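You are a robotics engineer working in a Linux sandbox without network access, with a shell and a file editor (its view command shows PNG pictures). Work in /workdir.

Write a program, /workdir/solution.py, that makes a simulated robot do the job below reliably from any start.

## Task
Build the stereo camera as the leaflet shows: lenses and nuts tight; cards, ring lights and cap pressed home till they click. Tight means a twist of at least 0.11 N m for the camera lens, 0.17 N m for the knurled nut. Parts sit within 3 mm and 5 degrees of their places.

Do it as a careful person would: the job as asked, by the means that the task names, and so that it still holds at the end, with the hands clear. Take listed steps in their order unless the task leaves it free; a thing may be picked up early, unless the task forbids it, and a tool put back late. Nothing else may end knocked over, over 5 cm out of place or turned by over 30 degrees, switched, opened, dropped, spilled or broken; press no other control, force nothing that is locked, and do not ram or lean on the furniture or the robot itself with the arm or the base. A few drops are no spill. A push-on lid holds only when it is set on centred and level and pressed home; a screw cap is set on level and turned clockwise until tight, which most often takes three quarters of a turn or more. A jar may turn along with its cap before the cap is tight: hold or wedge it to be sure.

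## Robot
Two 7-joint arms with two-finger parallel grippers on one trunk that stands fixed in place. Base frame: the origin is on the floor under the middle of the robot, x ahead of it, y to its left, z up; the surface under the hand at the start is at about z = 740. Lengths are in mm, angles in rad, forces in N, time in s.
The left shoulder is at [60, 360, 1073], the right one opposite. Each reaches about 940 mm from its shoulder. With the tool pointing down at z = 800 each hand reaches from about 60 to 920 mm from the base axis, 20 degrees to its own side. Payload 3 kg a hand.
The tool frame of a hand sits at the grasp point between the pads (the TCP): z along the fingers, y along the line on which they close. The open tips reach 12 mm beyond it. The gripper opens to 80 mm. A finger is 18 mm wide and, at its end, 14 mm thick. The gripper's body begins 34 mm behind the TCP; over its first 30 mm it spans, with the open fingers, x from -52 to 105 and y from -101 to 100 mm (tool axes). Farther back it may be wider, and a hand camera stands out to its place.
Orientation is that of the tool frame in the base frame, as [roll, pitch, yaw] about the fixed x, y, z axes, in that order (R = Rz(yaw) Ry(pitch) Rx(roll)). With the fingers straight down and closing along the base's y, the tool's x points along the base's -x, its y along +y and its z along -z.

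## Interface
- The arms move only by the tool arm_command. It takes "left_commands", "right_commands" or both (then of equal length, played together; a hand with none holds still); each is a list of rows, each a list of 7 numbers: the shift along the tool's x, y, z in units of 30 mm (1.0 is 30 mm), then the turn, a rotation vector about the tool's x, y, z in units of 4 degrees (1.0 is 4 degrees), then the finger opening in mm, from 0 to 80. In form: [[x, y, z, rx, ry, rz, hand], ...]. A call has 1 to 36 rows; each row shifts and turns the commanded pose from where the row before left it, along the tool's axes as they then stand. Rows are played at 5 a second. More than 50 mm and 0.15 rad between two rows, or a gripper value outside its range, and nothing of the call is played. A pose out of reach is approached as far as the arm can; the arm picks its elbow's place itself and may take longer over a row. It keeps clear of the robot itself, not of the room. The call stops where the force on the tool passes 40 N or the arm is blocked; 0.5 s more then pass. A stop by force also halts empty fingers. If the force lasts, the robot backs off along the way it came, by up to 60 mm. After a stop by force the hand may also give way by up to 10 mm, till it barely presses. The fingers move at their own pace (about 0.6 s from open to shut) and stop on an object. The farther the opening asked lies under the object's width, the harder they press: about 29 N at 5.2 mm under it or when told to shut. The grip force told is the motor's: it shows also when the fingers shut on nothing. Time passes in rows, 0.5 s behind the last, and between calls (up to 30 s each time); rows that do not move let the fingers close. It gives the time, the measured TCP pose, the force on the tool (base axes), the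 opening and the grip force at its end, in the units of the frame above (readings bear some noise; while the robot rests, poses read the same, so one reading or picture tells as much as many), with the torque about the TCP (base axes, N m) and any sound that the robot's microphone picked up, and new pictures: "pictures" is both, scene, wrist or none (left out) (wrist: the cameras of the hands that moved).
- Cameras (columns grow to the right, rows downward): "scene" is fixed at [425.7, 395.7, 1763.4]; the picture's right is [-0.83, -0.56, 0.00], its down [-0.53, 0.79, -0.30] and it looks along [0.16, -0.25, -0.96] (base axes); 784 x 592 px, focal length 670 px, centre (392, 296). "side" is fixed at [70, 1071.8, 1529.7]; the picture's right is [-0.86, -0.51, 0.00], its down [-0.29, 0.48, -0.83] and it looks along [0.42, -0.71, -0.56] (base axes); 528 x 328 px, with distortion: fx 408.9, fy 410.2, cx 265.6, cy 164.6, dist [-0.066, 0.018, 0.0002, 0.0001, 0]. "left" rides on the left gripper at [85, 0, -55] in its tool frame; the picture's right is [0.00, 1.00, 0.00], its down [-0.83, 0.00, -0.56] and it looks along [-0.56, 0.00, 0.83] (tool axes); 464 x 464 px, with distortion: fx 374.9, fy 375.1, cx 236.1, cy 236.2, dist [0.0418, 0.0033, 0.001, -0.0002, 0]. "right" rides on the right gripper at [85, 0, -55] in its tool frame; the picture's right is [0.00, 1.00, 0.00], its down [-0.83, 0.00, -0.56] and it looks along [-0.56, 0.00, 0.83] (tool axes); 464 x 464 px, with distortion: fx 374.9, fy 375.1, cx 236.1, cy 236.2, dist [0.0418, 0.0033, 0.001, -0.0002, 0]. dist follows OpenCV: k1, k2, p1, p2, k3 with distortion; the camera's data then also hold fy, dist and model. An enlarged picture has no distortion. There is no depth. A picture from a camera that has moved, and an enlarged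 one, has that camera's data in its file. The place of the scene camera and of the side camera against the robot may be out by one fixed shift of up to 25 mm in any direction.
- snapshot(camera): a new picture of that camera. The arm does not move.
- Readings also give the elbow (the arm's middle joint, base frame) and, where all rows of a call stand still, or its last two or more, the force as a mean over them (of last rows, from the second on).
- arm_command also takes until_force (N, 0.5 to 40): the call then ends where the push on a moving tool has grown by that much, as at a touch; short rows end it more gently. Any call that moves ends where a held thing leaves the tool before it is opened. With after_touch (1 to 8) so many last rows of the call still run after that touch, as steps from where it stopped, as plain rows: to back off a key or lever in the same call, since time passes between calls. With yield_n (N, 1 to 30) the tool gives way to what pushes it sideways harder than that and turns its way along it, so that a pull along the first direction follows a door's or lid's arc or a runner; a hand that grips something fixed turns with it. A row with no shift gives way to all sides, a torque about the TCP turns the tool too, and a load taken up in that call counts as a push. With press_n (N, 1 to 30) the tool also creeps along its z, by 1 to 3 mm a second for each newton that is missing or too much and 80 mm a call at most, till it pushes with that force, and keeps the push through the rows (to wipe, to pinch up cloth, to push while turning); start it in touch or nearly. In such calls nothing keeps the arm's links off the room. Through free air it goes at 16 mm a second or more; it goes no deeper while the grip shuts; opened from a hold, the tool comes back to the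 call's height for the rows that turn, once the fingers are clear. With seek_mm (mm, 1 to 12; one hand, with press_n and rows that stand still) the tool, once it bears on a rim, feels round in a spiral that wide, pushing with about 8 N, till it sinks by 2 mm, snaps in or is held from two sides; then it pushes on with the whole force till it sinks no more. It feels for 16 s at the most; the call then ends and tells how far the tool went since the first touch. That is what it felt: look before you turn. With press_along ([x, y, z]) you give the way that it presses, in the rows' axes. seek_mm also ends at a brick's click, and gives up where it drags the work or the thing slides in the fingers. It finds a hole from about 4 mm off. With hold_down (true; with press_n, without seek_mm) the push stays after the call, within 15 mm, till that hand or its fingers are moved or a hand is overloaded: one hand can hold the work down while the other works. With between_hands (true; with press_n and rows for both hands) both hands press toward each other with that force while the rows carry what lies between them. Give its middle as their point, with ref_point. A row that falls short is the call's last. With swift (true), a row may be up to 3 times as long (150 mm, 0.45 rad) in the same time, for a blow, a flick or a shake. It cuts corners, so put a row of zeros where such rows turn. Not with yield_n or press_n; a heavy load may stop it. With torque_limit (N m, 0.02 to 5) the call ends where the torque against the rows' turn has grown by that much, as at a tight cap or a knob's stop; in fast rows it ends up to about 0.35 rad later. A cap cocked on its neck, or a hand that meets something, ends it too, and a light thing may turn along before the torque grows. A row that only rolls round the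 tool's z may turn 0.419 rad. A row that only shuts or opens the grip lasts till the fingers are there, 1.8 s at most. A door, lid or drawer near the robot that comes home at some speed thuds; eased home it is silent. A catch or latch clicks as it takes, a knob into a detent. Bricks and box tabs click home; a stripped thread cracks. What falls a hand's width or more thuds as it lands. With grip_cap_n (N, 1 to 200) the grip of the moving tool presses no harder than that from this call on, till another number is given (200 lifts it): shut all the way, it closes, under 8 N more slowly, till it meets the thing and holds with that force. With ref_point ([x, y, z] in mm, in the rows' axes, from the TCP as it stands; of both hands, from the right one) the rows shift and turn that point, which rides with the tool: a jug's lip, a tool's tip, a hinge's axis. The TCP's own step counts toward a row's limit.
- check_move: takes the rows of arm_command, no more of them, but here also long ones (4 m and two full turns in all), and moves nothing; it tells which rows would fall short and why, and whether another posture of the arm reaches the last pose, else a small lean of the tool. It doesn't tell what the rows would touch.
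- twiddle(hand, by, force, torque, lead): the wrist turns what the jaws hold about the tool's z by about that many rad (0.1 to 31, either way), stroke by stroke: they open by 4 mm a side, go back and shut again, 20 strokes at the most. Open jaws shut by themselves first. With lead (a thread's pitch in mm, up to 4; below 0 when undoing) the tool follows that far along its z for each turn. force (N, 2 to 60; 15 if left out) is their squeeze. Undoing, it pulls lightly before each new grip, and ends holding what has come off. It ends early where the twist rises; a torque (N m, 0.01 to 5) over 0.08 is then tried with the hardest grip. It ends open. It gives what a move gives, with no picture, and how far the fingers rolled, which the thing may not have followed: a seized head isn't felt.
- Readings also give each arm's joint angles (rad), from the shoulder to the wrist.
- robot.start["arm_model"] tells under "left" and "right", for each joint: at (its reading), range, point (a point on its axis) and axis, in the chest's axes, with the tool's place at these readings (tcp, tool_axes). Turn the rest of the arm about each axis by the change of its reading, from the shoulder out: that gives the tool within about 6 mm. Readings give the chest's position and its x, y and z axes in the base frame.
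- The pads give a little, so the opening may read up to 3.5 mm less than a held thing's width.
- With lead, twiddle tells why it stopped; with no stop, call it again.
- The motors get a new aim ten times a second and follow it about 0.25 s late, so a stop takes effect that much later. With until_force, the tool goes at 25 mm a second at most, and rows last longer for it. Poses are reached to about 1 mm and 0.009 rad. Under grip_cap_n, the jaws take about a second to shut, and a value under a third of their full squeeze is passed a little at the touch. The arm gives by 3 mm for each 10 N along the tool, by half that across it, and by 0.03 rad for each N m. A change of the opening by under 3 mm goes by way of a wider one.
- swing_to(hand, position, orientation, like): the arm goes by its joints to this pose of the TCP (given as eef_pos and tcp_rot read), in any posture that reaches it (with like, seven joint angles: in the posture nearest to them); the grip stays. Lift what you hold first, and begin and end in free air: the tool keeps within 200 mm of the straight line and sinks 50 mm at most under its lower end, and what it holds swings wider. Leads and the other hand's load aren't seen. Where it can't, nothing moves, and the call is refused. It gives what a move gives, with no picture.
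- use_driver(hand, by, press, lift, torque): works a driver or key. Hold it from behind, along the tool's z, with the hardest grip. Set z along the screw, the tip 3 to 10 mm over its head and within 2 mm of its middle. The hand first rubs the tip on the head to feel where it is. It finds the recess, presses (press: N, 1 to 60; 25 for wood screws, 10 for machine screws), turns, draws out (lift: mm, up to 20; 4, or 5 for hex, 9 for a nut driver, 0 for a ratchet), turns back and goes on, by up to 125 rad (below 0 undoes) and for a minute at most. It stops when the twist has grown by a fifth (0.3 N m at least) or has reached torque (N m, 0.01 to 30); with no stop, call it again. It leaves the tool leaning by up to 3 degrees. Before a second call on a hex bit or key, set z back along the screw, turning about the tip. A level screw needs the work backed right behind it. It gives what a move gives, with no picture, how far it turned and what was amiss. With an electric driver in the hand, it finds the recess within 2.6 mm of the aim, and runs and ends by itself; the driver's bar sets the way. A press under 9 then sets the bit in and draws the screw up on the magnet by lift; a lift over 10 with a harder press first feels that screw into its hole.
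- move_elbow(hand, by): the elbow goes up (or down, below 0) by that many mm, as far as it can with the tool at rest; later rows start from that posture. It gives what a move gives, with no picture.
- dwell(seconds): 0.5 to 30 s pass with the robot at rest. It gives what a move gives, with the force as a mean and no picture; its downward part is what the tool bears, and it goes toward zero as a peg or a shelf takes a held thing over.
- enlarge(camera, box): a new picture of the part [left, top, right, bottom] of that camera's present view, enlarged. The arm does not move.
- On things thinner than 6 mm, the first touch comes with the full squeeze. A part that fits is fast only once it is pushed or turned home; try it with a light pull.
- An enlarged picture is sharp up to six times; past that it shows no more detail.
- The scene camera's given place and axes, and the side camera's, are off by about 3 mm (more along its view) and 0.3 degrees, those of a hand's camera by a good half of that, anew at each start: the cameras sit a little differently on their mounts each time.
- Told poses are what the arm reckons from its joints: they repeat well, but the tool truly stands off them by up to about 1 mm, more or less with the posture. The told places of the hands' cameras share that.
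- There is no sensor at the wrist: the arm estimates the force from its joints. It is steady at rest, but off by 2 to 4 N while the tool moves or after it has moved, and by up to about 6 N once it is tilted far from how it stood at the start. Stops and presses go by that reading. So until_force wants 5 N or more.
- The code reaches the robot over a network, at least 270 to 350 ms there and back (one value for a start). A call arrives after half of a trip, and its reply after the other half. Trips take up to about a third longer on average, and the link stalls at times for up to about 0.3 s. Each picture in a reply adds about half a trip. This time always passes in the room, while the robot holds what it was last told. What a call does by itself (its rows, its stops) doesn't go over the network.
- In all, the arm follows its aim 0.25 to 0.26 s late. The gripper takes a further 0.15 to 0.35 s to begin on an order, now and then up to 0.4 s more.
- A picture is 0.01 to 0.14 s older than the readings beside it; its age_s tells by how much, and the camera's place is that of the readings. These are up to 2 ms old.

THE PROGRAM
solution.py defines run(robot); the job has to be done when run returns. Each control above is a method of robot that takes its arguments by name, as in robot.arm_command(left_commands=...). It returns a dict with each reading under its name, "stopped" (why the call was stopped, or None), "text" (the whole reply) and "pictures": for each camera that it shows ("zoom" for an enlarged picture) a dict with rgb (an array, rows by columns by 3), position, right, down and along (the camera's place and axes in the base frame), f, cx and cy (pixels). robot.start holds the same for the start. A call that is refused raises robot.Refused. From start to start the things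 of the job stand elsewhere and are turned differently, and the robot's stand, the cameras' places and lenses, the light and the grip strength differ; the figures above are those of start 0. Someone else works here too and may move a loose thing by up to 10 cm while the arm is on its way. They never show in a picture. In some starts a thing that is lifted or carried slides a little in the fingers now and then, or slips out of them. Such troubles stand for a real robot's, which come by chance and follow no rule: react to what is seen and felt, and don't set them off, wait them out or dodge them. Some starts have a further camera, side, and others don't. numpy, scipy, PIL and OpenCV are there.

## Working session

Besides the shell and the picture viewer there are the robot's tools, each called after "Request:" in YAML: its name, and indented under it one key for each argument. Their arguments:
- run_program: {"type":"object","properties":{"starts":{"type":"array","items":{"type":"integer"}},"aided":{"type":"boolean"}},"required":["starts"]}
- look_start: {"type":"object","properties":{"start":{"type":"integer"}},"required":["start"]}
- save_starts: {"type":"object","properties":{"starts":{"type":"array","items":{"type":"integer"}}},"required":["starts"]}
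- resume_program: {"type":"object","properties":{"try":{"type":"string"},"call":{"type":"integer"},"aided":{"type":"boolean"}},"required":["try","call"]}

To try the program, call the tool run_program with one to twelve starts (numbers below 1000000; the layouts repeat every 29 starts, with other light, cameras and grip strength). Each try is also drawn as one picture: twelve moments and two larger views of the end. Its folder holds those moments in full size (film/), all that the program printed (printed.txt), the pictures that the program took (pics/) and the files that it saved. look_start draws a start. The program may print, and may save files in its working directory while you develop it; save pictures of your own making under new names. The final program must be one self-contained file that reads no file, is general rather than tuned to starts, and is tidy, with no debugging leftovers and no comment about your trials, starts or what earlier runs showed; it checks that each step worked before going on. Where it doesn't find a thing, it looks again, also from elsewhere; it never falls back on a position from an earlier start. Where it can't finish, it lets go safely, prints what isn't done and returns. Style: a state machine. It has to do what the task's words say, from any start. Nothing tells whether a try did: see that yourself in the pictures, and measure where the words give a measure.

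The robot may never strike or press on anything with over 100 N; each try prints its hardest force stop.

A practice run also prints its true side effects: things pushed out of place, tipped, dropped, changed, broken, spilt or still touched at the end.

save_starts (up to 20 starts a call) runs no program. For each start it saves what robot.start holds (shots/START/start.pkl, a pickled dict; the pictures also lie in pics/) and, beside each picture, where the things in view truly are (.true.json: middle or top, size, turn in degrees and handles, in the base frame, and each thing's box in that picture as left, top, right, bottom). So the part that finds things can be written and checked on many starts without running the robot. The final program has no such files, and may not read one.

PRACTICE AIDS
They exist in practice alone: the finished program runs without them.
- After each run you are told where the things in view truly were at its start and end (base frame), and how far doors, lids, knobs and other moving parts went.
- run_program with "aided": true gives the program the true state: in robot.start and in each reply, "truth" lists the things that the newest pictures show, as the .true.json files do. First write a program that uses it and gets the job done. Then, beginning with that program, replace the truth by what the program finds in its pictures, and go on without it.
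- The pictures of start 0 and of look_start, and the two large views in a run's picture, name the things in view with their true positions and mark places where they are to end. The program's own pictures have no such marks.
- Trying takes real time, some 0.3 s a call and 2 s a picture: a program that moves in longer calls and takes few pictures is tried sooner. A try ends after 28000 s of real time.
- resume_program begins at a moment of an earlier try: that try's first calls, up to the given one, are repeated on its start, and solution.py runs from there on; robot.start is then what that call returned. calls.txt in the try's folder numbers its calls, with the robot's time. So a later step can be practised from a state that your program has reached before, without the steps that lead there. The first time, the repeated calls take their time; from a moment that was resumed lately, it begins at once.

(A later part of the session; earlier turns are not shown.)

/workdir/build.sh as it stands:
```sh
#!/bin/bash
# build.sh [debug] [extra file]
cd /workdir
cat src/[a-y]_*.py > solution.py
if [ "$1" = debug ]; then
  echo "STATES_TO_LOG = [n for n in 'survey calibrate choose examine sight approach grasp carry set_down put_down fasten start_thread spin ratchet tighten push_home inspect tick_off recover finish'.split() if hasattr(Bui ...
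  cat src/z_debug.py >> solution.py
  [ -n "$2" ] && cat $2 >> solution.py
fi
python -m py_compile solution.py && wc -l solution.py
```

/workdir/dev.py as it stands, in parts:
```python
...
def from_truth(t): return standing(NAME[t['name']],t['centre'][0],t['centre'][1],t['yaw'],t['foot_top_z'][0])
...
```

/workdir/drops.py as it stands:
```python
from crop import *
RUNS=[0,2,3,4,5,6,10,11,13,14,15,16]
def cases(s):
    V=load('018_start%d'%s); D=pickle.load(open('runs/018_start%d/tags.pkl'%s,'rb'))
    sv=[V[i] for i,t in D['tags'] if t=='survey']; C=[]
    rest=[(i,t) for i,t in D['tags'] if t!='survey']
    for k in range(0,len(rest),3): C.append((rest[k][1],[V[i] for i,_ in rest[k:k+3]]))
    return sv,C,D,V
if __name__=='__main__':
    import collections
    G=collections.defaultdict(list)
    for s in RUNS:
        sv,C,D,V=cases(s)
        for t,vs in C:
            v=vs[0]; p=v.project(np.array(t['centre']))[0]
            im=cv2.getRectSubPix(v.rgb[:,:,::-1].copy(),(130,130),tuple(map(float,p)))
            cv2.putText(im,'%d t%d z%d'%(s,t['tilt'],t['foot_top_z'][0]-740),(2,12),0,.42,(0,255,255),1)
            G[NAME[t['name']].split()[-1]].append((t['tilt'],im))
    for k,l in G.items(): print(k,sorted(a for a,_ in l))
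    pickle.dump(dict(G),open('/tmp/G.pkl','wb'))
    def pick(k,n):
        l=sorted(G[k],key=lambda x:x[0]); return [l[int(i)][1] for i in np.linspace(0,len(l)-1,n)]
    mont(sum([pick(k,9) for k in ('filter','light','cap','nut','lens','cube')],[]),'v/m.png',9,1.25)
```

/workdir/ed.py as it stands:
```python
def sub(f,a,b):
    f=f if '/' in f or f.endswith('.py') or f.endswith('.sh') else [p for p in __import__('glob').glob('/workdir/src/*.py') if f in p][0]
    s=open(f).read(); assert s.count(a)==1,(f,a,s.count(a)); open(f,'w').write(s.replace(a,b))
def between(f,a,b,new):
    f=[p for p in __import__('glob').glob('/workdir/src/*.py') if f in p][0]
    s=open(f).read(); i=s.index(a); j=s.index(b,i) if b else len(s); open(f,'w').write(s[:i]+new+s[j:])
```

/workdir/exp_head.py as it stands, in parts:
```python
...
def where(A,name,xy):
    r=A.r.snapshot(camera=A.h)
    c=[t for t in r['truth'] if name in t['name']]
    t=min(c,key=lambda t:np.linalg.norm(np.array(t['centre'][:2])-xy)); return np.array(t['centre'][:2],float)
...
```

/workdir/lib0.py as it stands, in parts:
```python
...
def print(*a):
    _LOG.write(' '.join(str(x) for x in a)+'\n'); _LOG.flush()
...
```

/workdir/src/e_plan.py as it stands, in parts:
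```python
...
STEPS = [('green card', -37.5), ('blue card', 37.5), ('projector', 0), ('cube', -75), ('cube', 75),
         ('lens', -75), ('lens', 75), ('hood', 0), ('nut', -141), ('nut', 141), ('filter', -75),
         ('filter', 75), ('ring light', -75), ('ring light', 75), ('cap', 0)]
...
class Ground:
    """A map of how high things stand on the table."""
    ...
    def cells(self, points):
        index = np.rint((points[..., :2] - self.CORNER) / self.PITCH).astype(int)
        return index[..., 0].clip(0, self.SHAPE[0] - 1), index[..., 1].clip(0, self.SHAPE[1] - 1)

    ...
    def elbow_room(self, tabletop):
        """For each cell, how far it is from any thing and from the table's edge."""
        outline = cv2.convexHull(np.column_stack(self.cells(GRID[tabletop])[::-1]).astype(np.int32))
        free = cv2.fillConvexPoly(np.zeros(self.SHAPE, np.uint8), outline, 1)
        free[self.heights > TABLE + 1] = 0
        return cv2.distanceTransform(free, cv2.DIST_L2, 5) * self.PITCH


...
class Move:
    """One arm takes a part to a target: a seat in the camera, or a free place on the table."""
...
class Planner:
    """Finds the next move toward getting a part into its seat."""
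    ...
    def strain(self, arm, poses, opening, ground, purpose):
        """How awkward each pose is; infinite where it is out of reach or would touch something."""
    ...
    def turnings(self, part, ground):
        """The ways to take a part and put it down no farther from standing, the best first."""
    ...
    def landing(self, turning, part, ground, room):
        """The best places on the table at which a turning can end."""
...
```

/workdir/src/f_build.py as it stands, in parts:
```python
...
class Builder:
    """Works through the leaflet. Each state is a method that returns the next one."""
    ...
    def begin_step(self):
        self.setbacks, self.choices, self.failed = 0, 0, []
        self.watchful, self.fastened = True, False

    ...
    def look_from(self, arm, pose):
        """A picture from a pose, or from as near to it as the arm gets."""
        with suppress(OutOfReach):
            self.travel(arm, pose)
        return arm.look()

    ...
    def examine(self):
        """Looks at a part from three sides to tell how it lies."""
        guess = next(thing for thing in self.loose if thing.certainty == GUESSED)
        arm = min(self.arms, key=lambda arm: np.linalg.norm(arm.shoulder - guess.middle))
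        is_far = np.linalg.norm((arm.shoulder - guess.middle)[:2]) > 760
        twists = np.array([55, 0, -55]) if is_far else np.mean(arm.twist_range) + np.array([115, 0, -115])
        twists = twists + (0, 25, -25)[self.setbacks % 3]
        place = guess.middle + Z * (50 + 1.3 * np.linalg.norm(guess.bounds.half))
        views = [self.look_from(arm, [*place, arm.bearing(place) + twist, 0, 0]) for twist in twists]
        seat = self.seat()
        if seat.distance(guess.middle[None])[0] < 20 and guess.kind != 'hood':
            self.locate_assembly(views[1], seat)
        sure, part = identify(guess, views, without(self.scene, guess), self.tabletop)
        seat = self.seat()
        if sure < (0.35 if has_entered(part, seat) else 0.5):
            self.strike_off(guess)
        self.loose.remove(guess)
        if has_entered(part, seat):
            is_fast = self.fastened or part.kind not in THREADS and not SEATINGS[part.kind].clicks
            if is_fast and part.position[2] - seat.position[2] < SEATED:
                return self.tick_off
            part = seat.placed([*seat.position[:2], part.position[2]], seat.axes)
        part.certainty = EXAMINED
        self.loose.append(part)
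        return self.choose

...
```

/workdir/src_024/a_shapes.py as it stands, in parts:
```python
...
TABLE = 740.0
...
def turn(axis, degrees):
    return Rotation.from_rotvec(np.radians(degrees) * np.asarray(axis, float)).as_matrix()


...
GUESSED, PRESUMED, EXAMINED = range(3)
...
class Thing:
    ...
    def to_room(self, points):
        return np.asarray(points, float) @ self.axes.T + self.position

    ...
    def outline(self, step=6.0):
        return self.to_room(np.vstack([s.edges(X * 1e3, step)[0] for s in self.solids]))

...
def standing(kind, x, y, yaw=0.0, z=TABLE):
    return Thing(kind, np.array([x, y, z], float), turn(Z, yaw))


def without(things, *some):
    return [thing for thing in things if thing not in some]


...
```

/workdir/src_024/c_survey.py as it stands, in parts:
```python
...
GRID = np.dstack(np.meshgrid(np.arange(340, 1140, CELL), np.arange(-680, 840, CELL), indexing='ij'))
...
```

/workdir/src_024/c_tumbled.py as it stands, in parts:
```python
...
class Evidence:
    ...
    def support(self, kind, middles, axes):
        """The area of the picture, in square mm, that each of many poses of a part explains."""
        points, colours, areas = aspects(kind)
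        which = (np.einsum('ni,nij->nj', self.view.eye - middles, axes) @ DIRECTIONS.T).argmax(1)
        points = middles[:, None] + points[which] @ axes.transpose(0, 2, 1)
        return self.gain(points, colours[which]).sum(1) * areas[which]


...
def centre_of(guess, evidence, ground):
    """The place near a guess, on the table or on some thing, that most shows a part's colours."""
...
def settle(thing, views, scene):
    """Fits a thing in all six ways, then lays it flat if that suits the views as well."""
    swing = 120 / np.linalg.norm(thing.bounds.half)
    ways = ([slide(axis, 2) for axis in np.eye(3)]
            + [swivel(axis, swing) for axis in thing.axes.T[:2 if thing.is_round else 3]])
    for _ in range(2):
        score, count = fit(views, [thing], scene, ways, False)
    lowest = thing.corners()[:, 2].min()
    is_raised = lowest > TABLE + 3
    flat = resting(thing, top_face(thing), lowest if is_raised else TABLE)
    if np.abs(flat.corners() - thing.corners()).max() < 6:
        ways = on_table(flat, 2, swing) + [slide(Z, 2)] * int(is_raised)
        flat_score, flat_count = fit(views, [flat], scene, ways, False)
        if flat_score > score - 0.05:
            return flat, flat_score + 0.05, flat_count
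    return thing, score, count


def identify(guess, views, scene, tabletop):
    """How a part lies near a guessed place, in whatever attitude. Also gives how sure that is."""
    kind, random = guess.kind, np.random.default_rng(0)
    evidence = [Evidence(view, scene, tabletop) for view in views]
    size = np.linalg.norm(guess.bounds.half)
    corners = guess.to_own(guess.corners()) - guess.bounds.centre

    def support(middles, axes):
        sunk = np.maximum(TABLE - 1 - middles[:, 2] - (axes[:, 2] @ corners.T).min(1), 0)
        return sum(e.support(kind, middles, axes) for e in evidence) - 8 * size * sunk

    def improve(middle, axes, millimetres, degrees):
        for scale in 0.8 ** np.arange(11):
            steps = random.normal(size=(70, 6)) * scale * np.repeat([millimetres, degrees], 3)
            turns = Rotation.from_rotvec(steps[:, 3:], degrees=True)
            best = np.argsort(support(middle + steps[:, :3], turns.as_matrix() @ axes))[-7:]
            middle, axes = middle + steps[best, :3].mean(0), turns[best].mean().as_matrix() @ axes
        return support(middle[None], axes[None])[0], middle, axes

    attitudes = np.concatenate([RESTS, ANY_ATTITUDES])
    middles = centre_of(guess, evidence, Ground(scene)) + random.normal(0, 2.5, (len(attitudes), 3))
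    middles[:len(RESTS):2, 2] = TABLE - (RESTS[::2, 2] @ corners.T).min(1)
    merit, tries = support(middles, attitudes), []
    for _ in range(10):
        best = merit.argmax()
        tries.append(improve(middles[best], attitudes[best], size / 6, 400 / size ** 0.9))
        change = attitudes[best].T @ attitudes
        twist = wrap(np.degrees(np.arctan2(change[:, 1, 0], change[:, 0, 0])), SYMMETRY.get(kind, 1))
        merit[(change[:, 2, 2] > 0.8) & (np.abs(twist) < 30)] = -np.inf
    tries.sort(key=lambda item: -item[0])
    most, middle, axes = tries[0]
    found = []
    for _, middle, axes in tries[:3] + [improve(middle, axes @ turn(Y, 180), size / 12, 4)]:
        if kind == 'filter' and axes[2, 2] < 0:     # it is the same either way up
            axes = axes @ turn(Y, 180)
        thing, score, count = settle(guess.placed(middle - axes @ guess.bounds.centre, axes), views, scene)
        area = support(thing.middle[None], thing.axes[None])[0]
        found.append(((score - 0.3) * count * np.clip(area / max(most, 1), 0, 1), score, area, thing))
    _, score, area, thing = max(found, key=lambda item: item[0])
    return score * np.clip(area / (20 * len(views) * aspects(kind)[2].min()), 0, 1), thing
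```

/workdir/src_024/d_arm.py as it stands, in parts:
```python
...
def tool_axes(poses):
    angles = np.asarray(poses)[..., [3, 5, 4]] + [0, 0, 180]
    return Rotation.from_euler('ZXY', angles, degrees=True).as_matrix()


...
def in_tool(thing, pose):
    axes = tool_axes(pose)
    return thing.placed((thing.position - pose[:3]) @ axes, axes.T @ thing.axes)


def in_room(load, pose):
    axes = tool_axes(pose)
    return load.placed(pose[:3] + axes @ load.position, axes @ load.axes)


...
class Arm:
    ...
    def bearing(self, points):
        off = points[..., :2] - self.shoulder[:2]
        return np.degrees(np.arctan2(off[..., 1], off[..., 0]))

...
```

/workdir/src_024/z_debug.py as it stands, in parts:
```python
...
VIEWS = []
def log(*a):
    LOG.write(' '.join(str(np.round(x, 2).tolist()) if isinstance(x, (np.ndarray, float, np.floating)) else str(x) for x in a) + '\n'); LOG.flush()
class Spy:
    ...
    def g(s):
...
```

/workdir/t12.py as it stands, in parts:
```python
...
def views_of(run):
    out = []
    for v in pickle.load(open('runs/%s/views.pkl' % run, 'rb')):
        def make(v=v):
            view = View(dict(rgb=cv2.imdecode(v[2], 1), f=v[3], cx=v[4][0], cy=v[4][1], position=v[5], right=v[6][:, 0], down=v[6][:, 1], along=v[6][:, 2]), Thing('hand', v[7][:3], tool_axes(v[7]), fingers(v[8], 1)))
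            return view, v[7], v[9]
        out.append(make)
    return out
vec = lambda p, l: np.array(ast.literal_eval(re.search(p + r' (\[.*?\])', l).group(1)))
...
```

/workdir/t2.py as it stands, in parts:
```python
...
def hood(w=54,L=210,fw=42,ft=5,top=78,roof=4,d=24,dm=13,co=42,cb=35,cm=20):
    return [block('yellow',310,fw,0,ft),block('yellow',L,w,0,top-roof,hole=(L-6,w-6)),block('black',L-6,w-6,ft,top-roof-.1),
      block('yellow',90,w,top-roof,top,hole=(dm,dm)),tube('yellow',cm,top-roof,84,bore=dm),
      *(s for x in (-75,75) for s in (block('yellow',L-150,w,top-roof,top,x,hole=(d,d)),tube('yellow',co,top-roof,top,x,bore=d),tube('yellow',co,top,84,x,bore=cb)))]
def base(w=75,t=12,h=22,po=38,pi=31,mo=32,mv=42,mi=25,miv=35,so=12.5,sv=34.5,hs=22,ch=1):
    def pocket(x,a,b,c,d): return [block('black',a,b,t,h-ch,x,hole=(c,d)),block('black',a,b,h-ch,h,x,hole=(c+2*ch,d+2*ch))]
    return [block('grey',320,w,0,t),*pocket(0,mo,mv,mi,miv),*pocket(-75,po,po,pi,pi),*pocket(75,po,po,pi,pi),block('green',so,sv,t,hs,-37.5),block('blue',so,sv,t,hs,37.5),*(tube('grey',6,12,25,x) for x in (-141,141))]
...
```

```bash
cd /workdir && export OMP_NUM_THREADS=1 && cat > t14.py <<'EOF'
"""identify on the hood views of logged runs"""
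from t12 import *
def cases(run):
    V = views_of(run); L = open('runs/%s/log.txt' % run).read().split('\n')
    for i, l in enumerate(L):
        if l.startswith('   identify hood') and 'truth' in l:
            ks = [int(x.split()[1]) for x in L[max(i-12,0):i] if x.startswith('   look')][-3:]
            yield V, ks, vec('guess', l), vec('truth', l), l
def one(run):
    for V, ks, guess, truth, l in cases(run):
        got = [V[k]() for k in ks]; T = {(t['name'], tuple(t['centre'])): t for g in got for t in g[2]}
        scene = [from_truth(t) for t in T.values() if t['name'] != 'camera hood']
        top = (GRID[..., 0] > 430) & (GRID[..., 1] > -520) & (GRID[..., 1] < 760) & (GRID[..., 0] < 930)
        t0 = time.time(); sure, t = identify(standing('hood', *guess[:2]), [g[0] for g in got], scene, top)
        print(run, ks, 'sure %.2f' % sure, 'err', (t.middle - truth).round(1), 'lean %.1f' % t.lean, '| was', l.split()[3], 'guess off %.0f' % np.linalg.norm((guess - truth)[:2]), '%.0fs' % (time.time() - t0), flush=True)
if __name__ == '__main__':
    import multiprocessing as mp
    mp.Pool(2).map(one, sys.argv[1:], 1)
EOF
python t14.py 025_start{0,1,3,4,8} 024_start17
```

```text
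025_start1 [20, 21, 22] sure 0.35 err [ 23.  -19.3   2.8] lean 0.3 | was 0.44 guess off 19 4s
025_start0 [20, 21, 22] sure 0.78 err [-0.7  0.   0. ] lean 0.0 | was 0.78 guess off 18 4s
025_start1 [29, 30, 31] sure 0.26 err [-45.3  38.2  -5.5] lean 179.3 | was 0.38 guess off 94 3s
025_start0 [25, 26, 27] sure 0.45 err [ 32.  -27.2   0. ] lean 0.0 | was 0.89 guess off 16 4s
025_start1 [38, 39, 40] sure 0.10 err [ 24.9 -28.  -16.7] lean 93.9 | was 0.10 guess off 104 3s
025_start0 [35, 36, 37] sure 0.41 err [ -0.1 -12.   -2.2] lean 96.5 | was 0.84 guess off 61 3s
025_start3 [25, 26, 27] sure 0.96 err [ 0.4 -0.8  0. ] lean 0.0 | was 0.96 guess off 14 3s
025_start1 [47, 48, 49] sure 0.83 err [ 0.8 -0.5  0. ] lean 0.0 | was 0.83 guess off 61 4s
025_start1 [52, 53, 54] sure 0.32 err [ 29.7 -23.3   2.9] lean 0.3 | was 0.32 guess off 18 3s
025_start3 [30, 31, 32] sure 0.92 err [ 0.6 -0.7 -0. ] lean 0.0 | was 0.92 guess off 16 3s
025_start1 [61, 62, 63] sure 0.85 err [ 1.  -0.1  0. ] lean 0.0 | was 0.85 guess off 74 3s
025_start3 [40, 41, 42] sure 0.53 err [ 26.5 -15.    2.8] lean 0.7 | was 0.53 guess off 1 3s
025_start1 [71, 72, 73] sure 0.87 err [ 0.8 -0.6  1.4] lean 0.3 | was 0.87 guess off 60 3s
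025_start4 [25, 26, 27] sure 0.83 err [ 0.1  1.  -0. ] lean 0.0 | was 0.83 guess off 1 4s
025_start8 [38, 39, 40] sure 0.46 err [ 7.4 25.7  5. ] lean 1.9 | was 0.84 guess off 14 3s
024_start17 [43, 44, 45] sure 0.91 err [1.2 0.6 1.2] lean 89.9 | was 0.91 guess off 48 3s
025_start8 [45, 46, 47] sure 0.80 err [ 0.5 -0.7  0. ] lean 0.0 | was 0.80 guess off 14 3s
025_start8 [50, 51, 52] sure 0.46 err [ 10.3 -11.8 -15. ] lean 90.0 | was 0.76 guess off 15 4s
```

```bash
cd /workdir && export OMP_NUM_THREADS=1 && cp src/c_tumbled.py /tmp/c_tumbled_old.py && python - <<'EOF'
from ed import *
sub('c_tumbled', """    def improve(middle, axes, millimetres, degrees):
        for scale in 0.8 ** np.arange(11):
            steps = random.normal(size=(70, 6)) * scale * np.repeat([millimetres, degrees], 3)
            turns = Rotation.from_rotvec(steps[:, 3:], degrees=True)
            best = np.argsort(support(middle + steps[:, :3], turns.as_matrix() @ axes))[-7:]
            middle, axes = middle + steps[best, :3].mean(0), turns[best].mean().as_matrix() @ axes
        return support(middle[None], axes[None])[0], middle, axes
""", """    def improve(middle, axes, strides):
        for scale in 0.8 ** np.arange(11):
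            steps = random.normal(size=(70, 6)) * scale * strides
            middles, turns = middle + steps[:, :3] @ axes.T, Rotation.from_rotvec(steps[:, 3:])
            best = np.argsort(support(middles, axes @ turns.as_matrix()))[-7:]
            middle, axes = middles[best].mean(0), axes @ turns[best].mean().as_matrix()
        return support(middle[None], axes[None])[0], middle, axes
""")
sub('c_tumbled', """    size = np.linalg.norm(guess.bounds.half)
    corners = guess.to_own""", """    half, size = guess.bounds.half, np.linalg.norm(guess.bounds.half)
    strides = np.r_[np.maximum(half / 4, 4), 7 / np.sqrt(size ** 2 - half ** 2) ** 0.95]
    corners = guess.to_own""")
sub('c_tumbled', """    middles = centre_of(guess, evidence, Ground(scene)) + random.normal(0, 2.5, (len(attitudes), 3))
""", """    scatter = random.normal(size=(len(attitudes), 3, 1)) * np.where(half > 100, 30, 2.5)[:, None]
    middles = centre_of(guess, evidence, Ground(scene)) + (attitudes @ scatter)[..., 0]
""")
sub('c_tumbled', "attitudes[best], size / 6, 400 / size ** 0.9))", "attitudes[best], strides))")
sub('c_tumbled', "axes @ turn(Y, 180), size / 12, 4)]", "axes @ turn(Y, 180), strides * np.repeat([0.5, 0.2], 3))]")
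EOF
python t14.py 025_start{0,1,3,4,8} 024_start17
```

```text
025_start1 [20, 21, 22] sure 0.80 err [ 0.7 -0.5  0. ] lean 0.0 | was 0.44 guess off 19 3s
025_start0 [20, 21, 22] sure 0.78 err [-0.7  0.   0. ] lean 0.0 | was 0.78 guess off 18 4s
025_start1 [29, 30, 31] sure 0.85 err [ 0.5 -0.3 -0. ] lean 0.0 | was 0.38 guess off 94 3s
025_start0 [25, 26, 27] sure 0.89 err [0.2 0.6 0. ] lean 0.0 | was 0.89 guess off 16 3s
025_start1 [38, 39, 40] sure 0.83 err [ 1.  -0.8  2. ] lean 0.4 | was 0.10 guess off 104 3s
025_start0 [35, 36, 37] sure 0.84 err [0.2 0.3 0. ] lean 0.0 | was 0.84 guess off 61 3s
025_start1 [47, 48, 49] sure 0.83 err [ 0.8 -0.5  0. ] lean 0.0 | was 0.83 guess off 61 3s
025_start3 [25, 26, 27] sure 0.96 err [ 0.4 -0.8  0. ] lean 0.0 | was 0.96 guess off 14 4s
025_start1 [52, 53, 54] sure 0.81 err [ 0.8 -0.5  1.7] lean 0.1 | was 0.32 guess off 18 3s
025_start3 [30, 31, 32] sure 0.92 err [ 0.6 -0.7  0. ] lean 0.0 | was 0.92 guess off 16 4s
025_start1 [61, 62, 63] sure 0.85 err [ 0.9 -0.1  0. ] lean 0.0 | was 0.85 guess off 74 3s
025_start3 [40, 41, 42] sure 0.90 err [ 0.1 -0.7  1.8] lean 0.5 | was 0.53 guess off 1 4s
025_start1 [71, 72, 73] sure 0.87 err [ 0.8 -0.6  1.4] lean 0.3 | was 0.87 guess off 60 4s
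025_start4 [25, 26, 27] sure 0.83 err [0.1 1.  0. ] lean 0.0 | was 0.83 guess off 1 4s
025_start8 [38, 39, 40] sure 0.84 err [ 0.5 -0.3  0. ] lean 0.0 | was 0.84 guess off 14 4s
024_start17 [43, 44, 45] sure 0.91 err [1.2 0.6 1.2] lean 89.9 | was 0.91 guess off 48 4s
025_start8 [45, 46, 47] sure 0.80 err [ 0.5 -0.7  0. ] lean 0.0 | was 0.80 guess off 14 3s
025_start8 [50, 51, 52] sure 0.46 err [  3.8 -14.  -10. ] lean 90.0 | was 0.76 guess off 15 4s
```

```bash
cd /workdir && export OMP_NUM_THREADS=1 && python - <<'EOF'
from ed import *
sub('c_tumbled', """    if np.abs(flat.corners() - thing.corners()).max() < 6:
""", """    gap = np.abs(flat.corners() - thing.corners()).max()
    if gap < 6:
""")
sub('c_tumbled', "        if flat_score > score - 0.05:", "        if flat_score > score - (0.2 if gap < 3 else 0.05):")
sub('f_build', """        place = guess.middle + Z * (50 + 1.3 * np.linalg.norm(guess.bounds.half))
        views = [self.look_from(arm, [*place, arm.bearing(place) + twist, 0, 0]) for twist in twists]
""", """        size = np.linalg.norm(guess.bounds.half)
        offset = [min(20 - 0.6 * size, 0), 0, 50 + 1.3 * size]
        views = [self.look_from(arm, [*guess.middle + turn(Z, yaw) @ offset, yaw, 0, 0])
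                 for yaw in arm.bearing(guess.middle) + twists]
""")
EOF
cat t7.py | head -40; python t14.py 025_start{1,3,8} | cut -c1-100
```

```text
"""identify benchmark on the dropped parts"""
from drops import *
def rough(t):
    k=NAME[t['name']]; m=standing(k,0,0); R=turn(Z,t['yaw'])@turn(Y,t['tilt'])
    return m.placed(np.array(t['centre'])-R@m.bounds.centre,R)
def one(s):
    sv,C,D,V=cases(s); rng=np.random.default_rng(s); out=[]
    base=[from_truth(t) for v in sv for t in v.truth if t['name']=='camera base'][:1]
    known=[(t,from_truth(t)) for t,_ in C if t['tilt']==0]
    base+=[Thing(k,p,a,[Solid('slate' if k=='holder' else 'white',False,c,h,np.zeros(2)) for c,h in so]) for k,(p,a,so) in D['fixtures'].items()]
    for t,vs in C:
        c=np.array(t['centre']); k=NAME[t['name']]
        if np.linalg.norm(vs[0].pose[:2]-c[:2])>40 or (len(sys.argv)>1 and not any(a in k for a in sys.argv[1:])): continue
        scene=base+[o for tt,o in known if tt is not t]
        g=standing(k,*(c[:2]+rng.normal(size=2)*7),t['yaw'] if k=='hood' else 0); t0=time.time()
        vs=sorted(sv,key=lambda v:np.linalg.norm(v.project(c)[0]-v.centre))[:3] if k=='hood' else vs
        sure,th=identify(g,vs,scene,D['tabletop']); err=np.linalg.norm(th.middle-c); lean=th.lean
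        if k=='filter': lean=min(lean,180-lean); tt=min(t['tilt'],180-t['tilt'])
        else: tt=t['tilt']
        bad=err>2.5 or abs(lean-tt)>5
        out.append((k,sure,err,bad,time.time()-t0))
        if bad or sure<.5:
            print(s,k,'true',t['centre'],t['tilt'],'got',th.middle.round(1),int(th.lean),'sure %.2f'%sure,'BAD' if bad else '',flush=True)
            cv2.imwrite('/tmp/bad_%d_%s_%d.png'%(s,k[:4],c[0]),np.hstack([crop(v,th,scene,r=70,k=1) for v in vs]))
    return out
if __name__=='__main__':
    import os,multiprocessing as mp
    os.system('rm -f /tmp/bad_*.png')
    R=sum(mp.Pool(2).map(one,RUNS,1),[])
    for k in sorted({r[0] for r in R}):
        a=np.array([r[1:] for r in R if r[0]==k],float); print('%-11s n %2d bad %d sure min %.2f med %.2f err med %.1f max %.1f t %.1f'%(k,len(a),a[:,2].sum(),a[:,0].min(),np.median(a[:,0]),np.median(a[:,1]),a[:,1].max(),a[:,3].mean()))
025_start1 [20, 21, 22] sure 0.80 err [ 0.7 -0.5  0. ] lean 0.0 | was 0.44 guess off 19 4s
025_start3 [25, 26, 27] sure 0.96 err [ 0.4 -0.8  0. ] lean 0.0 | was 0.96 guess off 14 4s
025_start1 [29, 30, 31] sure 0.85 err [ 0.5 -0.3 -0. ] lean 0.0 | was 0.38 guess off 94 3s
025_start3 [30, 31, 32] sure 0.92 err [ 0.6 -0.7  0. ] lean 0.0 | was 0.92 guess off 16 4s
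025_start1 [38, 39, 40] sure 0.83 err [ 0.6 -1.   0. ] lean 0.0 | was 0.10 guess off 104 4s
025_start3 [40, 41, 42] sure 0.86 err [ 0.2 -0.5  0. ] lean 0.0 | was 0.53 guess off 1 3s
025_start1 [47, 48, 49] sure 0.83 err [ 0.8 -0.5  0. ] lean 0.0 | was 0.83 guess off 61 3s
025_start8 [38, 39, 40] sure 0.84 err [ 0.5 -0.3  0. ] lean 0.0 | was 0.84 guess off 14 4s
025_start1 [52, 53, 54] sure 0.80 err [ 0.8 -0.4  0. ] lean 0.0 | was 0.32 guess off 18 3s
025_start8 [45, 46, 47] sure 0.80 err [ 0.5 -0.7  0. ] lean 0.0 | was 0.80 guess off 14 3s
025_start1 [61, 62, 63] sure 0.85 err [ 0.9 -0.1  0. ] lean 0.0 | was 0.85 guess off 74 3s
025_start8 [50, 51, 52] sure 0.46 err [  3.8 -14.  -10. ] lean 90.0 | was 0.76 guess off 15 4s
025_start1 [71, 72, 73] sure 0.83 err [ 0.9 -0.3  0. ] lean 0.0 | was 0.87 guess off 60 4s
```

```bash
cd /workdir && export OMP_NUM_THREADS=1 && cat > exp_hood.py <<'EOF'

def run(robot):
    """development only: the hood laid on its side several times"""
    STEPS.insert(0, STEPS.pop(7))
    b = Builder(Spy(robot)); state = dict(n=0, rng=None, only=None)
    _pinches = pinches
    def some(part):
        return [p for p in _pinches(part) if not state['only'] or p.width == state['only']]
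    globals()['pinches'] = some
    _choose = Builder.choose
    def choose(s):
        if state['only'] == 5 and not any(t.certainty == GUESSED for t in s.loose) and not s.stale:
            P = Planner(s.arms, s.loose, without(s.scene, *s.loose), s.tabletop, []); hood = [t for t in s.loose if t.kind == 'hood'][0]
            ground = Ground(without(s.scene, hood)); room = ground.elbow_room(s.tabletop)
            moves = [m for t in P.turnings(hood, ground)[:4] for m in P.landing(t, hood, ground, room)]; state['only'] = None
            if moves:
                s.move = m = max(moves, key=lambda m: np.linalg.norm((m.place - m.pick)[:2])); log('R ear', m.pick, m.place); return s.approach
        return _choose(s)
    Builder.choose = choose
    def sight(s):
        state['n'] += 1; log('R standing', state['n'], s.robot.last['t'])
        if state['n'] > 3: return s.finish
        if state['rng'] is None: state['rng'] = np.random.default_rng(int(abs(b.base.position[1]) * 10))
        rng = state['rng']; hood = s.move.part; rest = without(s.scene, hood); ground = Ground(rest)
        P = Planner(s.arms, s.loose, without(s.scene, *s.loose), s.tabletop, []); room = ground.elbow_room(s.tabletop)
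        for _ in range(20000):
            arm = s.arms[rng.integers(2)]; t1 = rng.choice([-40, 46, 55]); t2 = t1 - 90 * np.sign(t1)
            pick = np.r_[hood.to_room([0, 0, 93.3]), hood.yaw + 90 + 180 * rng.integers(-2, 3), t1, 0]
            pick[:2] -= (tool_axes(pick) @ [-9 * np.sign(t1), 0, 12])[:2]; pick[2] = hood.position[2] + 78.2 + (tool_axes(pick) @ [-9 * np.sign(t1), 0, 12])[2] * -1
            if not np.isfinite(P.strain(arm, pick[None], 33, ground, 'pick')[0]): continue
            place = np.array([rng.uniform(520, 830), rng.uniform(-350, 450), 0, rng.uniform(-250, 250), t2, 0])
            place[2] = TABLE - in_room(in_tool(hood, pick), place).corners()[:, 2].min(); fallen = in_room(in_tool(hood, pick), place)
            if room[ground.cells(fallen.outline(10.))].min() > 20 and P.strain(arm, place[None], 28, ground, 'put')[0] < 14: break
        else: return s.finish
        s.move = Move(arm, 19.8, hood, pick, fallen, place, 0, is_tumble=True); log('R lay', arm.side, pick, place)
        state['only'] = (20, 5, 42)[state['n'] - 1]; s.begin_step()
        return s.approach
    Builder.sight = sight
    try: b.run()
    finally:
        log('end', b.robot.last['t'], len(b.mounted))
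        pickle.dump([(v[0], v[1], cv2.imencode('.png', v[2])[1]) + v[3:] for v in VIEWS], open('views.pkl', 'wb'))
EOF
./build.sh debug exp_hood.py; (python t7.py > /tmp/t7.out 2>&1 &)
```

```text
2386 solution.py
```

Request:
run_program:
  starts: [0,1,5,8,17]
  aided: true

```text
start 0: the program ran to its end; ended at 794 s after 394 calls; force stops 0; side effects: none; picture: runs/026_start0/film.png
truly, at the start (base frame, mm): camera base middle [559.0, 181.0, 752.0], turned 89.0 degrees; camera cube middle [592.0, 382.0, 759.0], turned 149.0 degrees; camera cube middle [844.0, 499.0, 759.0], turned -112.0 degrees; pattern projector middle [831.0, 428.0, 771.0], turned -128.0 degrees; camera hood middle [774.0, 221.0, 782.0], turned -113.0 degrees; lens filter middle [802.0, -45.0, 747.0], turned -93.0 degrees; lens filter middle [702.0, -49.0, 747.0], turned 156.0 degrees; image card middle [725.0, 410.0, 769.0], turned -90.0 degrees; power card middle [725.0, 470.0, 769.0], turned -90.0 degrees; camera lens middle [605.0, -233.0, 755.0], turned -65.0 degrees; camera lens middle [752.0, -197.0, 755.0], turned 3.0 degrees; knurled nut middle [572.0, 481.0, 748.0], turned 138.0 degrees; ring light middle [538.0, -28.0, 749.0], turned -76.0 degrees; knurled nut middle [659.0, 308.0, 748.0], turned -15.0 degrees; ring light middle [491.0, -152.0, 749.0], turned -33.0 degrees; projector cap middle [646.0, -2.0, 747.0], turned 78.0 degrees
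truly, at the end (base frame, mm): camera base middle [559.0, 181.0, 752.0], turned 89.0 degrees; camera cube middle [592.0, 382.0, 759.0], turned 149.0 degrees; camera cube middle [844.0, 499.0, 759.0], turned -112.0 degrees; pattern projector middle [831.0, 428.0, 771.0], turned -128.0 degrees; camera hood middle [792.0, 141.0, 782.0], turned 137.0 degrees; lens filter middle [802.0, -45.0, 747.0], turned -93.0 degrees; lens filter middle [702.0, -49.0, 747.0], turned 156.0 degrees; image card middle [725.0, 410.0, 769.0], turned -90.0 degrees; power card middle [725.0, 470.0, 769.0], turned -90.0 degrees; camera lens middle [605.0, -233.0, 755.0], turned -65.0 degrees; camera lens middle [752.0, -197.0, 755.0], turned 3.0 degrees; knurled nut middle [572.0, 481.0, 748.0], turned 138.0 degrees; ring light middle [538.0, -28.0, 749.0], turned -76.0 degrees; knurled nut middle [659.0, 308.0, 748.0], turned -15.0 degrees; ring light middle [491.0, -152.0, 749.0], turned -33.0 degrees; projector cap middle [646.0, -2.0, 747.0], turned 78.0 degrees
Setback: the fingers did not get hold of the hood
Setback: the fingers did not get hold of the hood
Setback: the fingers did not get hold of the hood
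Setback: the fingers did not get hold of the hood
Setback: the fingers did not get hold of the hood
Setback: the hood has left the fingers
Setback: the fingers did not get hold of the hood
Not done: hood
Not done: green card
Not done: blue card
Not done: projector
Not done: cube
Not done: cube
Not done: lens
Not done: lens
Not done: nut
Not done: nut
Not done: filter
Not done: filter
Not done: ring light
Not done: ring light
Not done: cap

start 1: the program ran to its end; ended at 979 s after 476 calls; force stops 0; side effects: none; picture: runs/026_start1/film.png
truly, at the start (base frame, mm): camera base middle [579.0, 223.0, 752.0], turned -87.0 degrees; camera cube middle [739.0, 367.0, 759.0], turned 5.0 degrees; camera cube middle [534.0, 567.0, 759.0], turned 133.0 degrees; pattern projector middle [539.0, 668.0, 771.0], turned 151.0 degrees; camera hood middle [720.0, 2.0, 782.0], turned -91.0 degrees; lens filter middle [818.0, 131.0, 747.0], turned -40.0 degrees; lens filter middle [519.0, -41.0, 747.0], turned -117.0 degrees; image card middle [725.0, 460.0, 769.0], turned -90.0 degrees; power card middle [725.0, 520.0, 769.0], turned -90.0 degrees; camera lens middle [826.0, 33.0, 755.0], turned 159.0 degrees; camera lens middle [456.0, 168.0, 755.0], turned 81.0 degrees; knurled nut middle [484.0, 420.0, 748.0], turned 57.0 degrees; ring light middle [782.0, -244.0, 749.0], turned -115.0 degrees; knurled nut middle [694.0, 584.0, 748.0], turned 165.0 degrees; ring light middle [523.0, -132.0, 749.0], turned 70.0 degrees; projector cap middle [705.0, -215.0, 747.0], turned 65.0 degrees
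truly, at the end (base frame, mm): camera base middle [579.0, 223.0, 752.0], turned -87.0 degrees; camera cube middle [739.0, 367.0, 759.0], turned 5.0 degrees; camera cube middle [534.0, 567.0, 759.0], turned 133.0 degrees; pattern projector middle [539.0, 668.0, 771.0], turned 151.0 degrees; camera hood middle [744.0, -50.0, 782.0], turned 8.0 degrees; lens filter middle [818.0, 131.0, 747.0], turned -40.0 degrees; lens filter middle [519.0, -41.0, 747.0], turned -117.0 degrees; image card middle [725.0, 460.0, 769.0], turned -90.0 degrees; power card middle [725.0, 520.0, 769.0], turned -90.0 degrees; camera lens middle [826.0, 33.0, 755.0], turned 159.0 degrees; camera lens middle [456.0, 168.0, 755.0], turned 81.0 degrees; knurled nut middle [484.0, 420.0, 748.0], turned 57.0 degrees; ring light middle [782.0, -244.0, 749.0], turned -115.0 degrees; knurled nut middle [694.0, 584.0, 748.0], turned 165.0 degrees; ring light middle [523.0, -132.0, 749.0], turned 70.0 degrees; projector cap middle [705.0, -215.0, 747.0], turned 65.0 degrees
Setback: the fingers did not get hold of the hood
Setback: the fingers did not get hold of the hood
Setback: the fingers did not get hold of the hood
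Setback: the fingers did not get hold of the hood
Setback: the fingers did not get hold of the hood
Setback: the fingers did not get hold of the hood
Setback: the fingers did not get hold of the hood
Setback: the fingers did not get hold of the hood
Setback: the fingers did not get hold of the hood
Not done: hood
Not done: green card
Not done: blue card
Not done: projector
Not done: cube
Not done: cube
Not done: lens
Not done: lens
Not done: nut
Not done: nut
Not done: filter
Not done: filter
Not done: ring light
Not done: ring light
Not done: cap

start 5: the program ran to its end; ended at 119 s after 53 calls; force stops 0; side effects: none; picture: runs/026_start5/film.png
truly, at the start (base frame, mm): camera base middle [640.0, 46.0, 752.0], turned 82.0 degrees; camera cube middle [778.0, 406.0, 759.0], turned 46.0 degrees; camera cube middle [915.0, 325.0, 759.0], turned -58.0 degrees; pattern projector middle [682.0, 251.0, 771.0], turned -87.0 degrees; camera hood middle [841.0, 36.0, 782.0], turned -97.0 degrees; lens filter middle [616.0, -188.0, 747.0], turned 40.0 degrees; lens filter middle [738.0, 3.0, 747.0], turned 10.0 degrees; image card middle [825.0, 260.0, 769.0], turned -90.0 degrees; power card middle [825.0, 320.0, 769.0], turned -90.0 degrees; camera lens middle [800.0, -221.0, 755.0], turned -117.0 degrees; camera lens middle [586.0, -406.0, 755.0], turned -70.0 degrees; knurled nut middle [877.0, 420.0, 748.0], turned -68.0 degrees; ring light middle [735.0, -242.0, 749.0], turned -3.0 degrees; knurled nut middle [679.0, 369.0, 748.0], turned -94.0 degrees; ring light middle [781.0, -326.0, 749.0], turned -88.0 degrees; projector cap middle [856.0, -396.0, 747.0], turned 87.0 degrees
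truly, at the end (base frame, mm): camera base middle [640.0, 46.0, 752.0], turned 82.0 degrees; camera cube middle [778.0, 406.0, 759.0], turned 46.0 degrees; camera cube middle [915.0, 325.0, 759.0], turned -58.0 degrees; pattern projector middle [682.0, 251.0, 771.0], turned -87.0 degrees; camera hood middle [796.0, 87.0, 782.0], turned -67.0 degrees; lens filter middle [616.0, -188.0, 747.0], turned 40.0 degrees; lens filter middle [738.0, 3.0, 747.0], turned 10.0 degrees; image card middle [825.0, 260.0, 769.0], turned -90.0 degrees; power card middle [825.0, 320.0, 769.0], turned -90.0 degrees; camera lens middle [800.0, -221.0, 755.0], turned -117.0 degrees; camera lens middle [586.0, -406.0, 755.0], turned -70.0 degrees; knurled nut middle [877.0, 420.0, 748.0], turned -68.0 degrees; ring light middle [735.0, -242.0, 749.0], turned -3.0 degrees; knurled nut middle [679.0, 369.0, 748.0], turned -94.0 degrees; ring light middle [781.0, -326.0, 749.0], turned -88.0 degrees; projector cap middle [856.0, -396.0, 747.0], turned 87.0 degrees
Not done: hood
Not done: green card
Not done: blue card
Not done: projector
Not done: cube
Not done: cube
Not done: lens
Not done: lens
Not done: nut
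Not done: nut
Not done: filter
Not done: filter
Not done: ring light
Not done: ring light
Not done: cap

start 8: the program ran to its end; ended at 400 s after 209 calls; force stops 0; side effects: none; picture: runs/026_start8/film.png
truly, at the start (base frame, mm): camera base middle [614.0, -142.0, 752.0], turned -94.0 degrees; camera cube middle [624.0, 348.0, 759.0], turned -110.0 degrees; camera cube middle [520.0, 47.0, 759.0], turned -130.0 degrees; pattern projector middle [538.0, 282.0, 771.0], turned 38.0 degrees; camera hood middle [771.0, 80.0, 782.0], turned 78.0 degrees; lens filter middle [510.0, -438.0, 747.0], turned 97.0 degrees; lens filter middle [552.0, -381.0, 747.0], turned -16.0 degrees; image card middle [725.0, 260.0, 769.0], turned -90.0 degrees; power card middle [725.0, 320.0, 769.0], turned -90.0 degrees; camera lens middle [782.0, -344.0, 755.0], turned -113.0 degrees; camera lens middle [745.0, -226.0, 755.0], turned 177.0 degrees; knurled nut middle [522.0, 170.0, 748.0], turned 152.0 degrees; ring light middle [507.0, -53.0, 749.0], turned 25.0 degrees; knurled nut middle [735.0, 405.0, 748.0], turned 177.0 degrees; ring light middle [808.0, -280.0, 749.0], turned 178.0 degrees; projector cap middle [699.0, -347.0, 747.0], turned -3.0 degrees
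truly, at the end (base frame, mm): camera base middle [614.0, -142.0, 752.0], turned -94.0 degrees; camera cube middle [624.0, 348.0, 759.0], turned -110.0 degrees; camera cube middle [521.0, 46.0, 759.0], turned -130.0 degrees; pattern projector middle [538.0, 282.0, 771.0], turned 38.0 degrees; camera hood middle [780.0, 119.0, 782.0], turned 172.0 degrees; lens filter middle [510.0, -438.0, 747.0], turned 97.0 degrees; lens filter middle [552.0, -381.0, 747.0], turned -16.0 degrees; image card middle [725.0, 260.0, 769.0], turned -90.0 degrees; power card middle [725.0, 320.0, 769.0], turned -90.0 degrees; camera lens middle [782.0, -344.0, 755.0], turned -113.0 degrees; camera lens middle [745.0, -226.0, 755.0], turned 177.0 degrees; knurled nut middle [522.0, 170.0, 748.0], turned 152.0 degrees; ring light middle [507.0, -53.0, 749.0], turned 25.0 degrees; knurled nut middle [735.0, 405.0, 748.0], turned 177.0 degrees; ring light middle [808.0, -280.0, 749.0], turned 178.0 degrees; projector cap middle [699.0, -347.0, 747.0], turned -3.0 degrees
Setback: the fingers did not get hold of the hood
Setback: the fingers did not get hold of the hood
Setback: the fingers did not get hold of the hood
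Setback: the left arm was stopped in row 6 (left hand): the arm was blocked (forearm on something outside)
Setback: the fingers did not get hold of the hood
Not done: hood
Not done: green card
Not done: blue card
Not done: projector
Not done: cube
Not done: cube
Not done: lens
Not done: lens
Not done: nut
Not done: nut
Not done: filter
Not done: filter
Not done: ring light
Not done: ring light
Not done: cap

start 17: the program ran to its end; ended at 1167 s after 606 calls; force stops 0; side effects: none; picture: runs/026_start17/film.png
truly, at the start (base frame, mm): camera base middle [606.0, 1.0, 752.0], turned -95.0 degrees; camera cube middle [559.0, 297.0, 759.0], turned 48.0 degrees; camera cube middle [582.0, 236.0, 759.0], turned -160.0 degrees; pattern projector middle [565.0, 360.0, 771.0], turned 126.0 degrees; camera hood middle [733.0, -84.0, 782.0], turned -82.0 degrees; lens filter middle [537.0, -355.0, 747.0], turned -18.0 degrees; lens filter middle [845.0, -134.0, 747.0], turned 87.0 degrees; image card middle [725.0, 260.0, 769.0], turned -90.0 degrees; power card middle [725.0, 320.0, 769.0], turned -90.0 degrees; camera lens middle [481.0, 15.0, 755.0], turned -170.0 degrees; camera lens middle [499.0, -426.0, 755.0], turned -156.0 degrees; knurled nut middle [611.0, 423.0, 748.0], turned 15.0 degrees; ring light middle [455.0, -102.0, 749.0], turned -143.0 degrees; knurled nut middle [830.0, 145.0, 748.0], turned -66.0 degrees; ring light middle [807.0, -327.0, 749.0], turned 61.0 degrees; projector cap middle [607.0, -361.0, 747.0], turned -38.0 degrees
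truly, at the end (base frame, mm): camera base middle [606.0, 1.0, 752.0], turned -95.0 degrees; camera cube middle [559.0, 297.0, 759.0], turned 48.0 degrees; camera cube middle [582.0, 236.0, 759.0], turned -160.0 degrees; pattern projector middle [565.0, 360.0, 771.0], turned 126.0 degrees; camera hood middle [620.0, -228.0, 782.0], turned -32.0 degrees; lens filter middle [537.0, -355.0, 747.0], turned -18.0 degrees; lens filter middle [845.0, -134.0, 747.0], turned 87.0 degrees; image card middle [725.0, 260.0, 769.0], turned -90.0 degrees; power card middle [725.0, 320.0, 769.0], turned -90.0 degrees; camera lens middle [481.0, 15.0, 755.0], turned -170.0 degrees; camera lens middle [499.0, -426.0, 755.0], turned -156.0 degrees; knurled nut middle [611.0, 423.0, 748.0], turned 15.0 degrees; ring light middle [455.0, -102.0, 749.0], turned -143.0 degrees; knurled nut middle [830.0, 145.0, 748.0], turned -66.0 degrees; ring light middle [807.0, -348.0, 749.0], turned 59.0 degrees; projector cap middle [607.0, -361.0, 747.0], turned -38.0 degrees
Setback: the fingers did not get hold of the hood
Setback: the fingers did not get hold of the hood
Setback: the fingers did not get hold of the hood
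Setback: the fingers did not get hold of the hood
Setback: the fingers did not get hold of the hood
Setback: the fingers did not get hold of the hood
Setback: the fingers did not get hold of the hood
Setback: the fingers did not get hold of the hood
Setback: the fingers did not get hold of the hood
Setback: the fingers did not get hold of the hood
Setback: the fingers did not get hold of the hood
Setback: the fingers did not get hold of the hood
Setback: the hood has left the fingers
Not done: hood
Not done: green card
Not done: blue card
Not done: projector
Not done: cube
Not done: cube
Not done: lens
Not done: lens
Not done: nut
Not done: nut
Not done: filter
Not done: filter
Not done: ring light
Not done: ring light
Not done: cap
```

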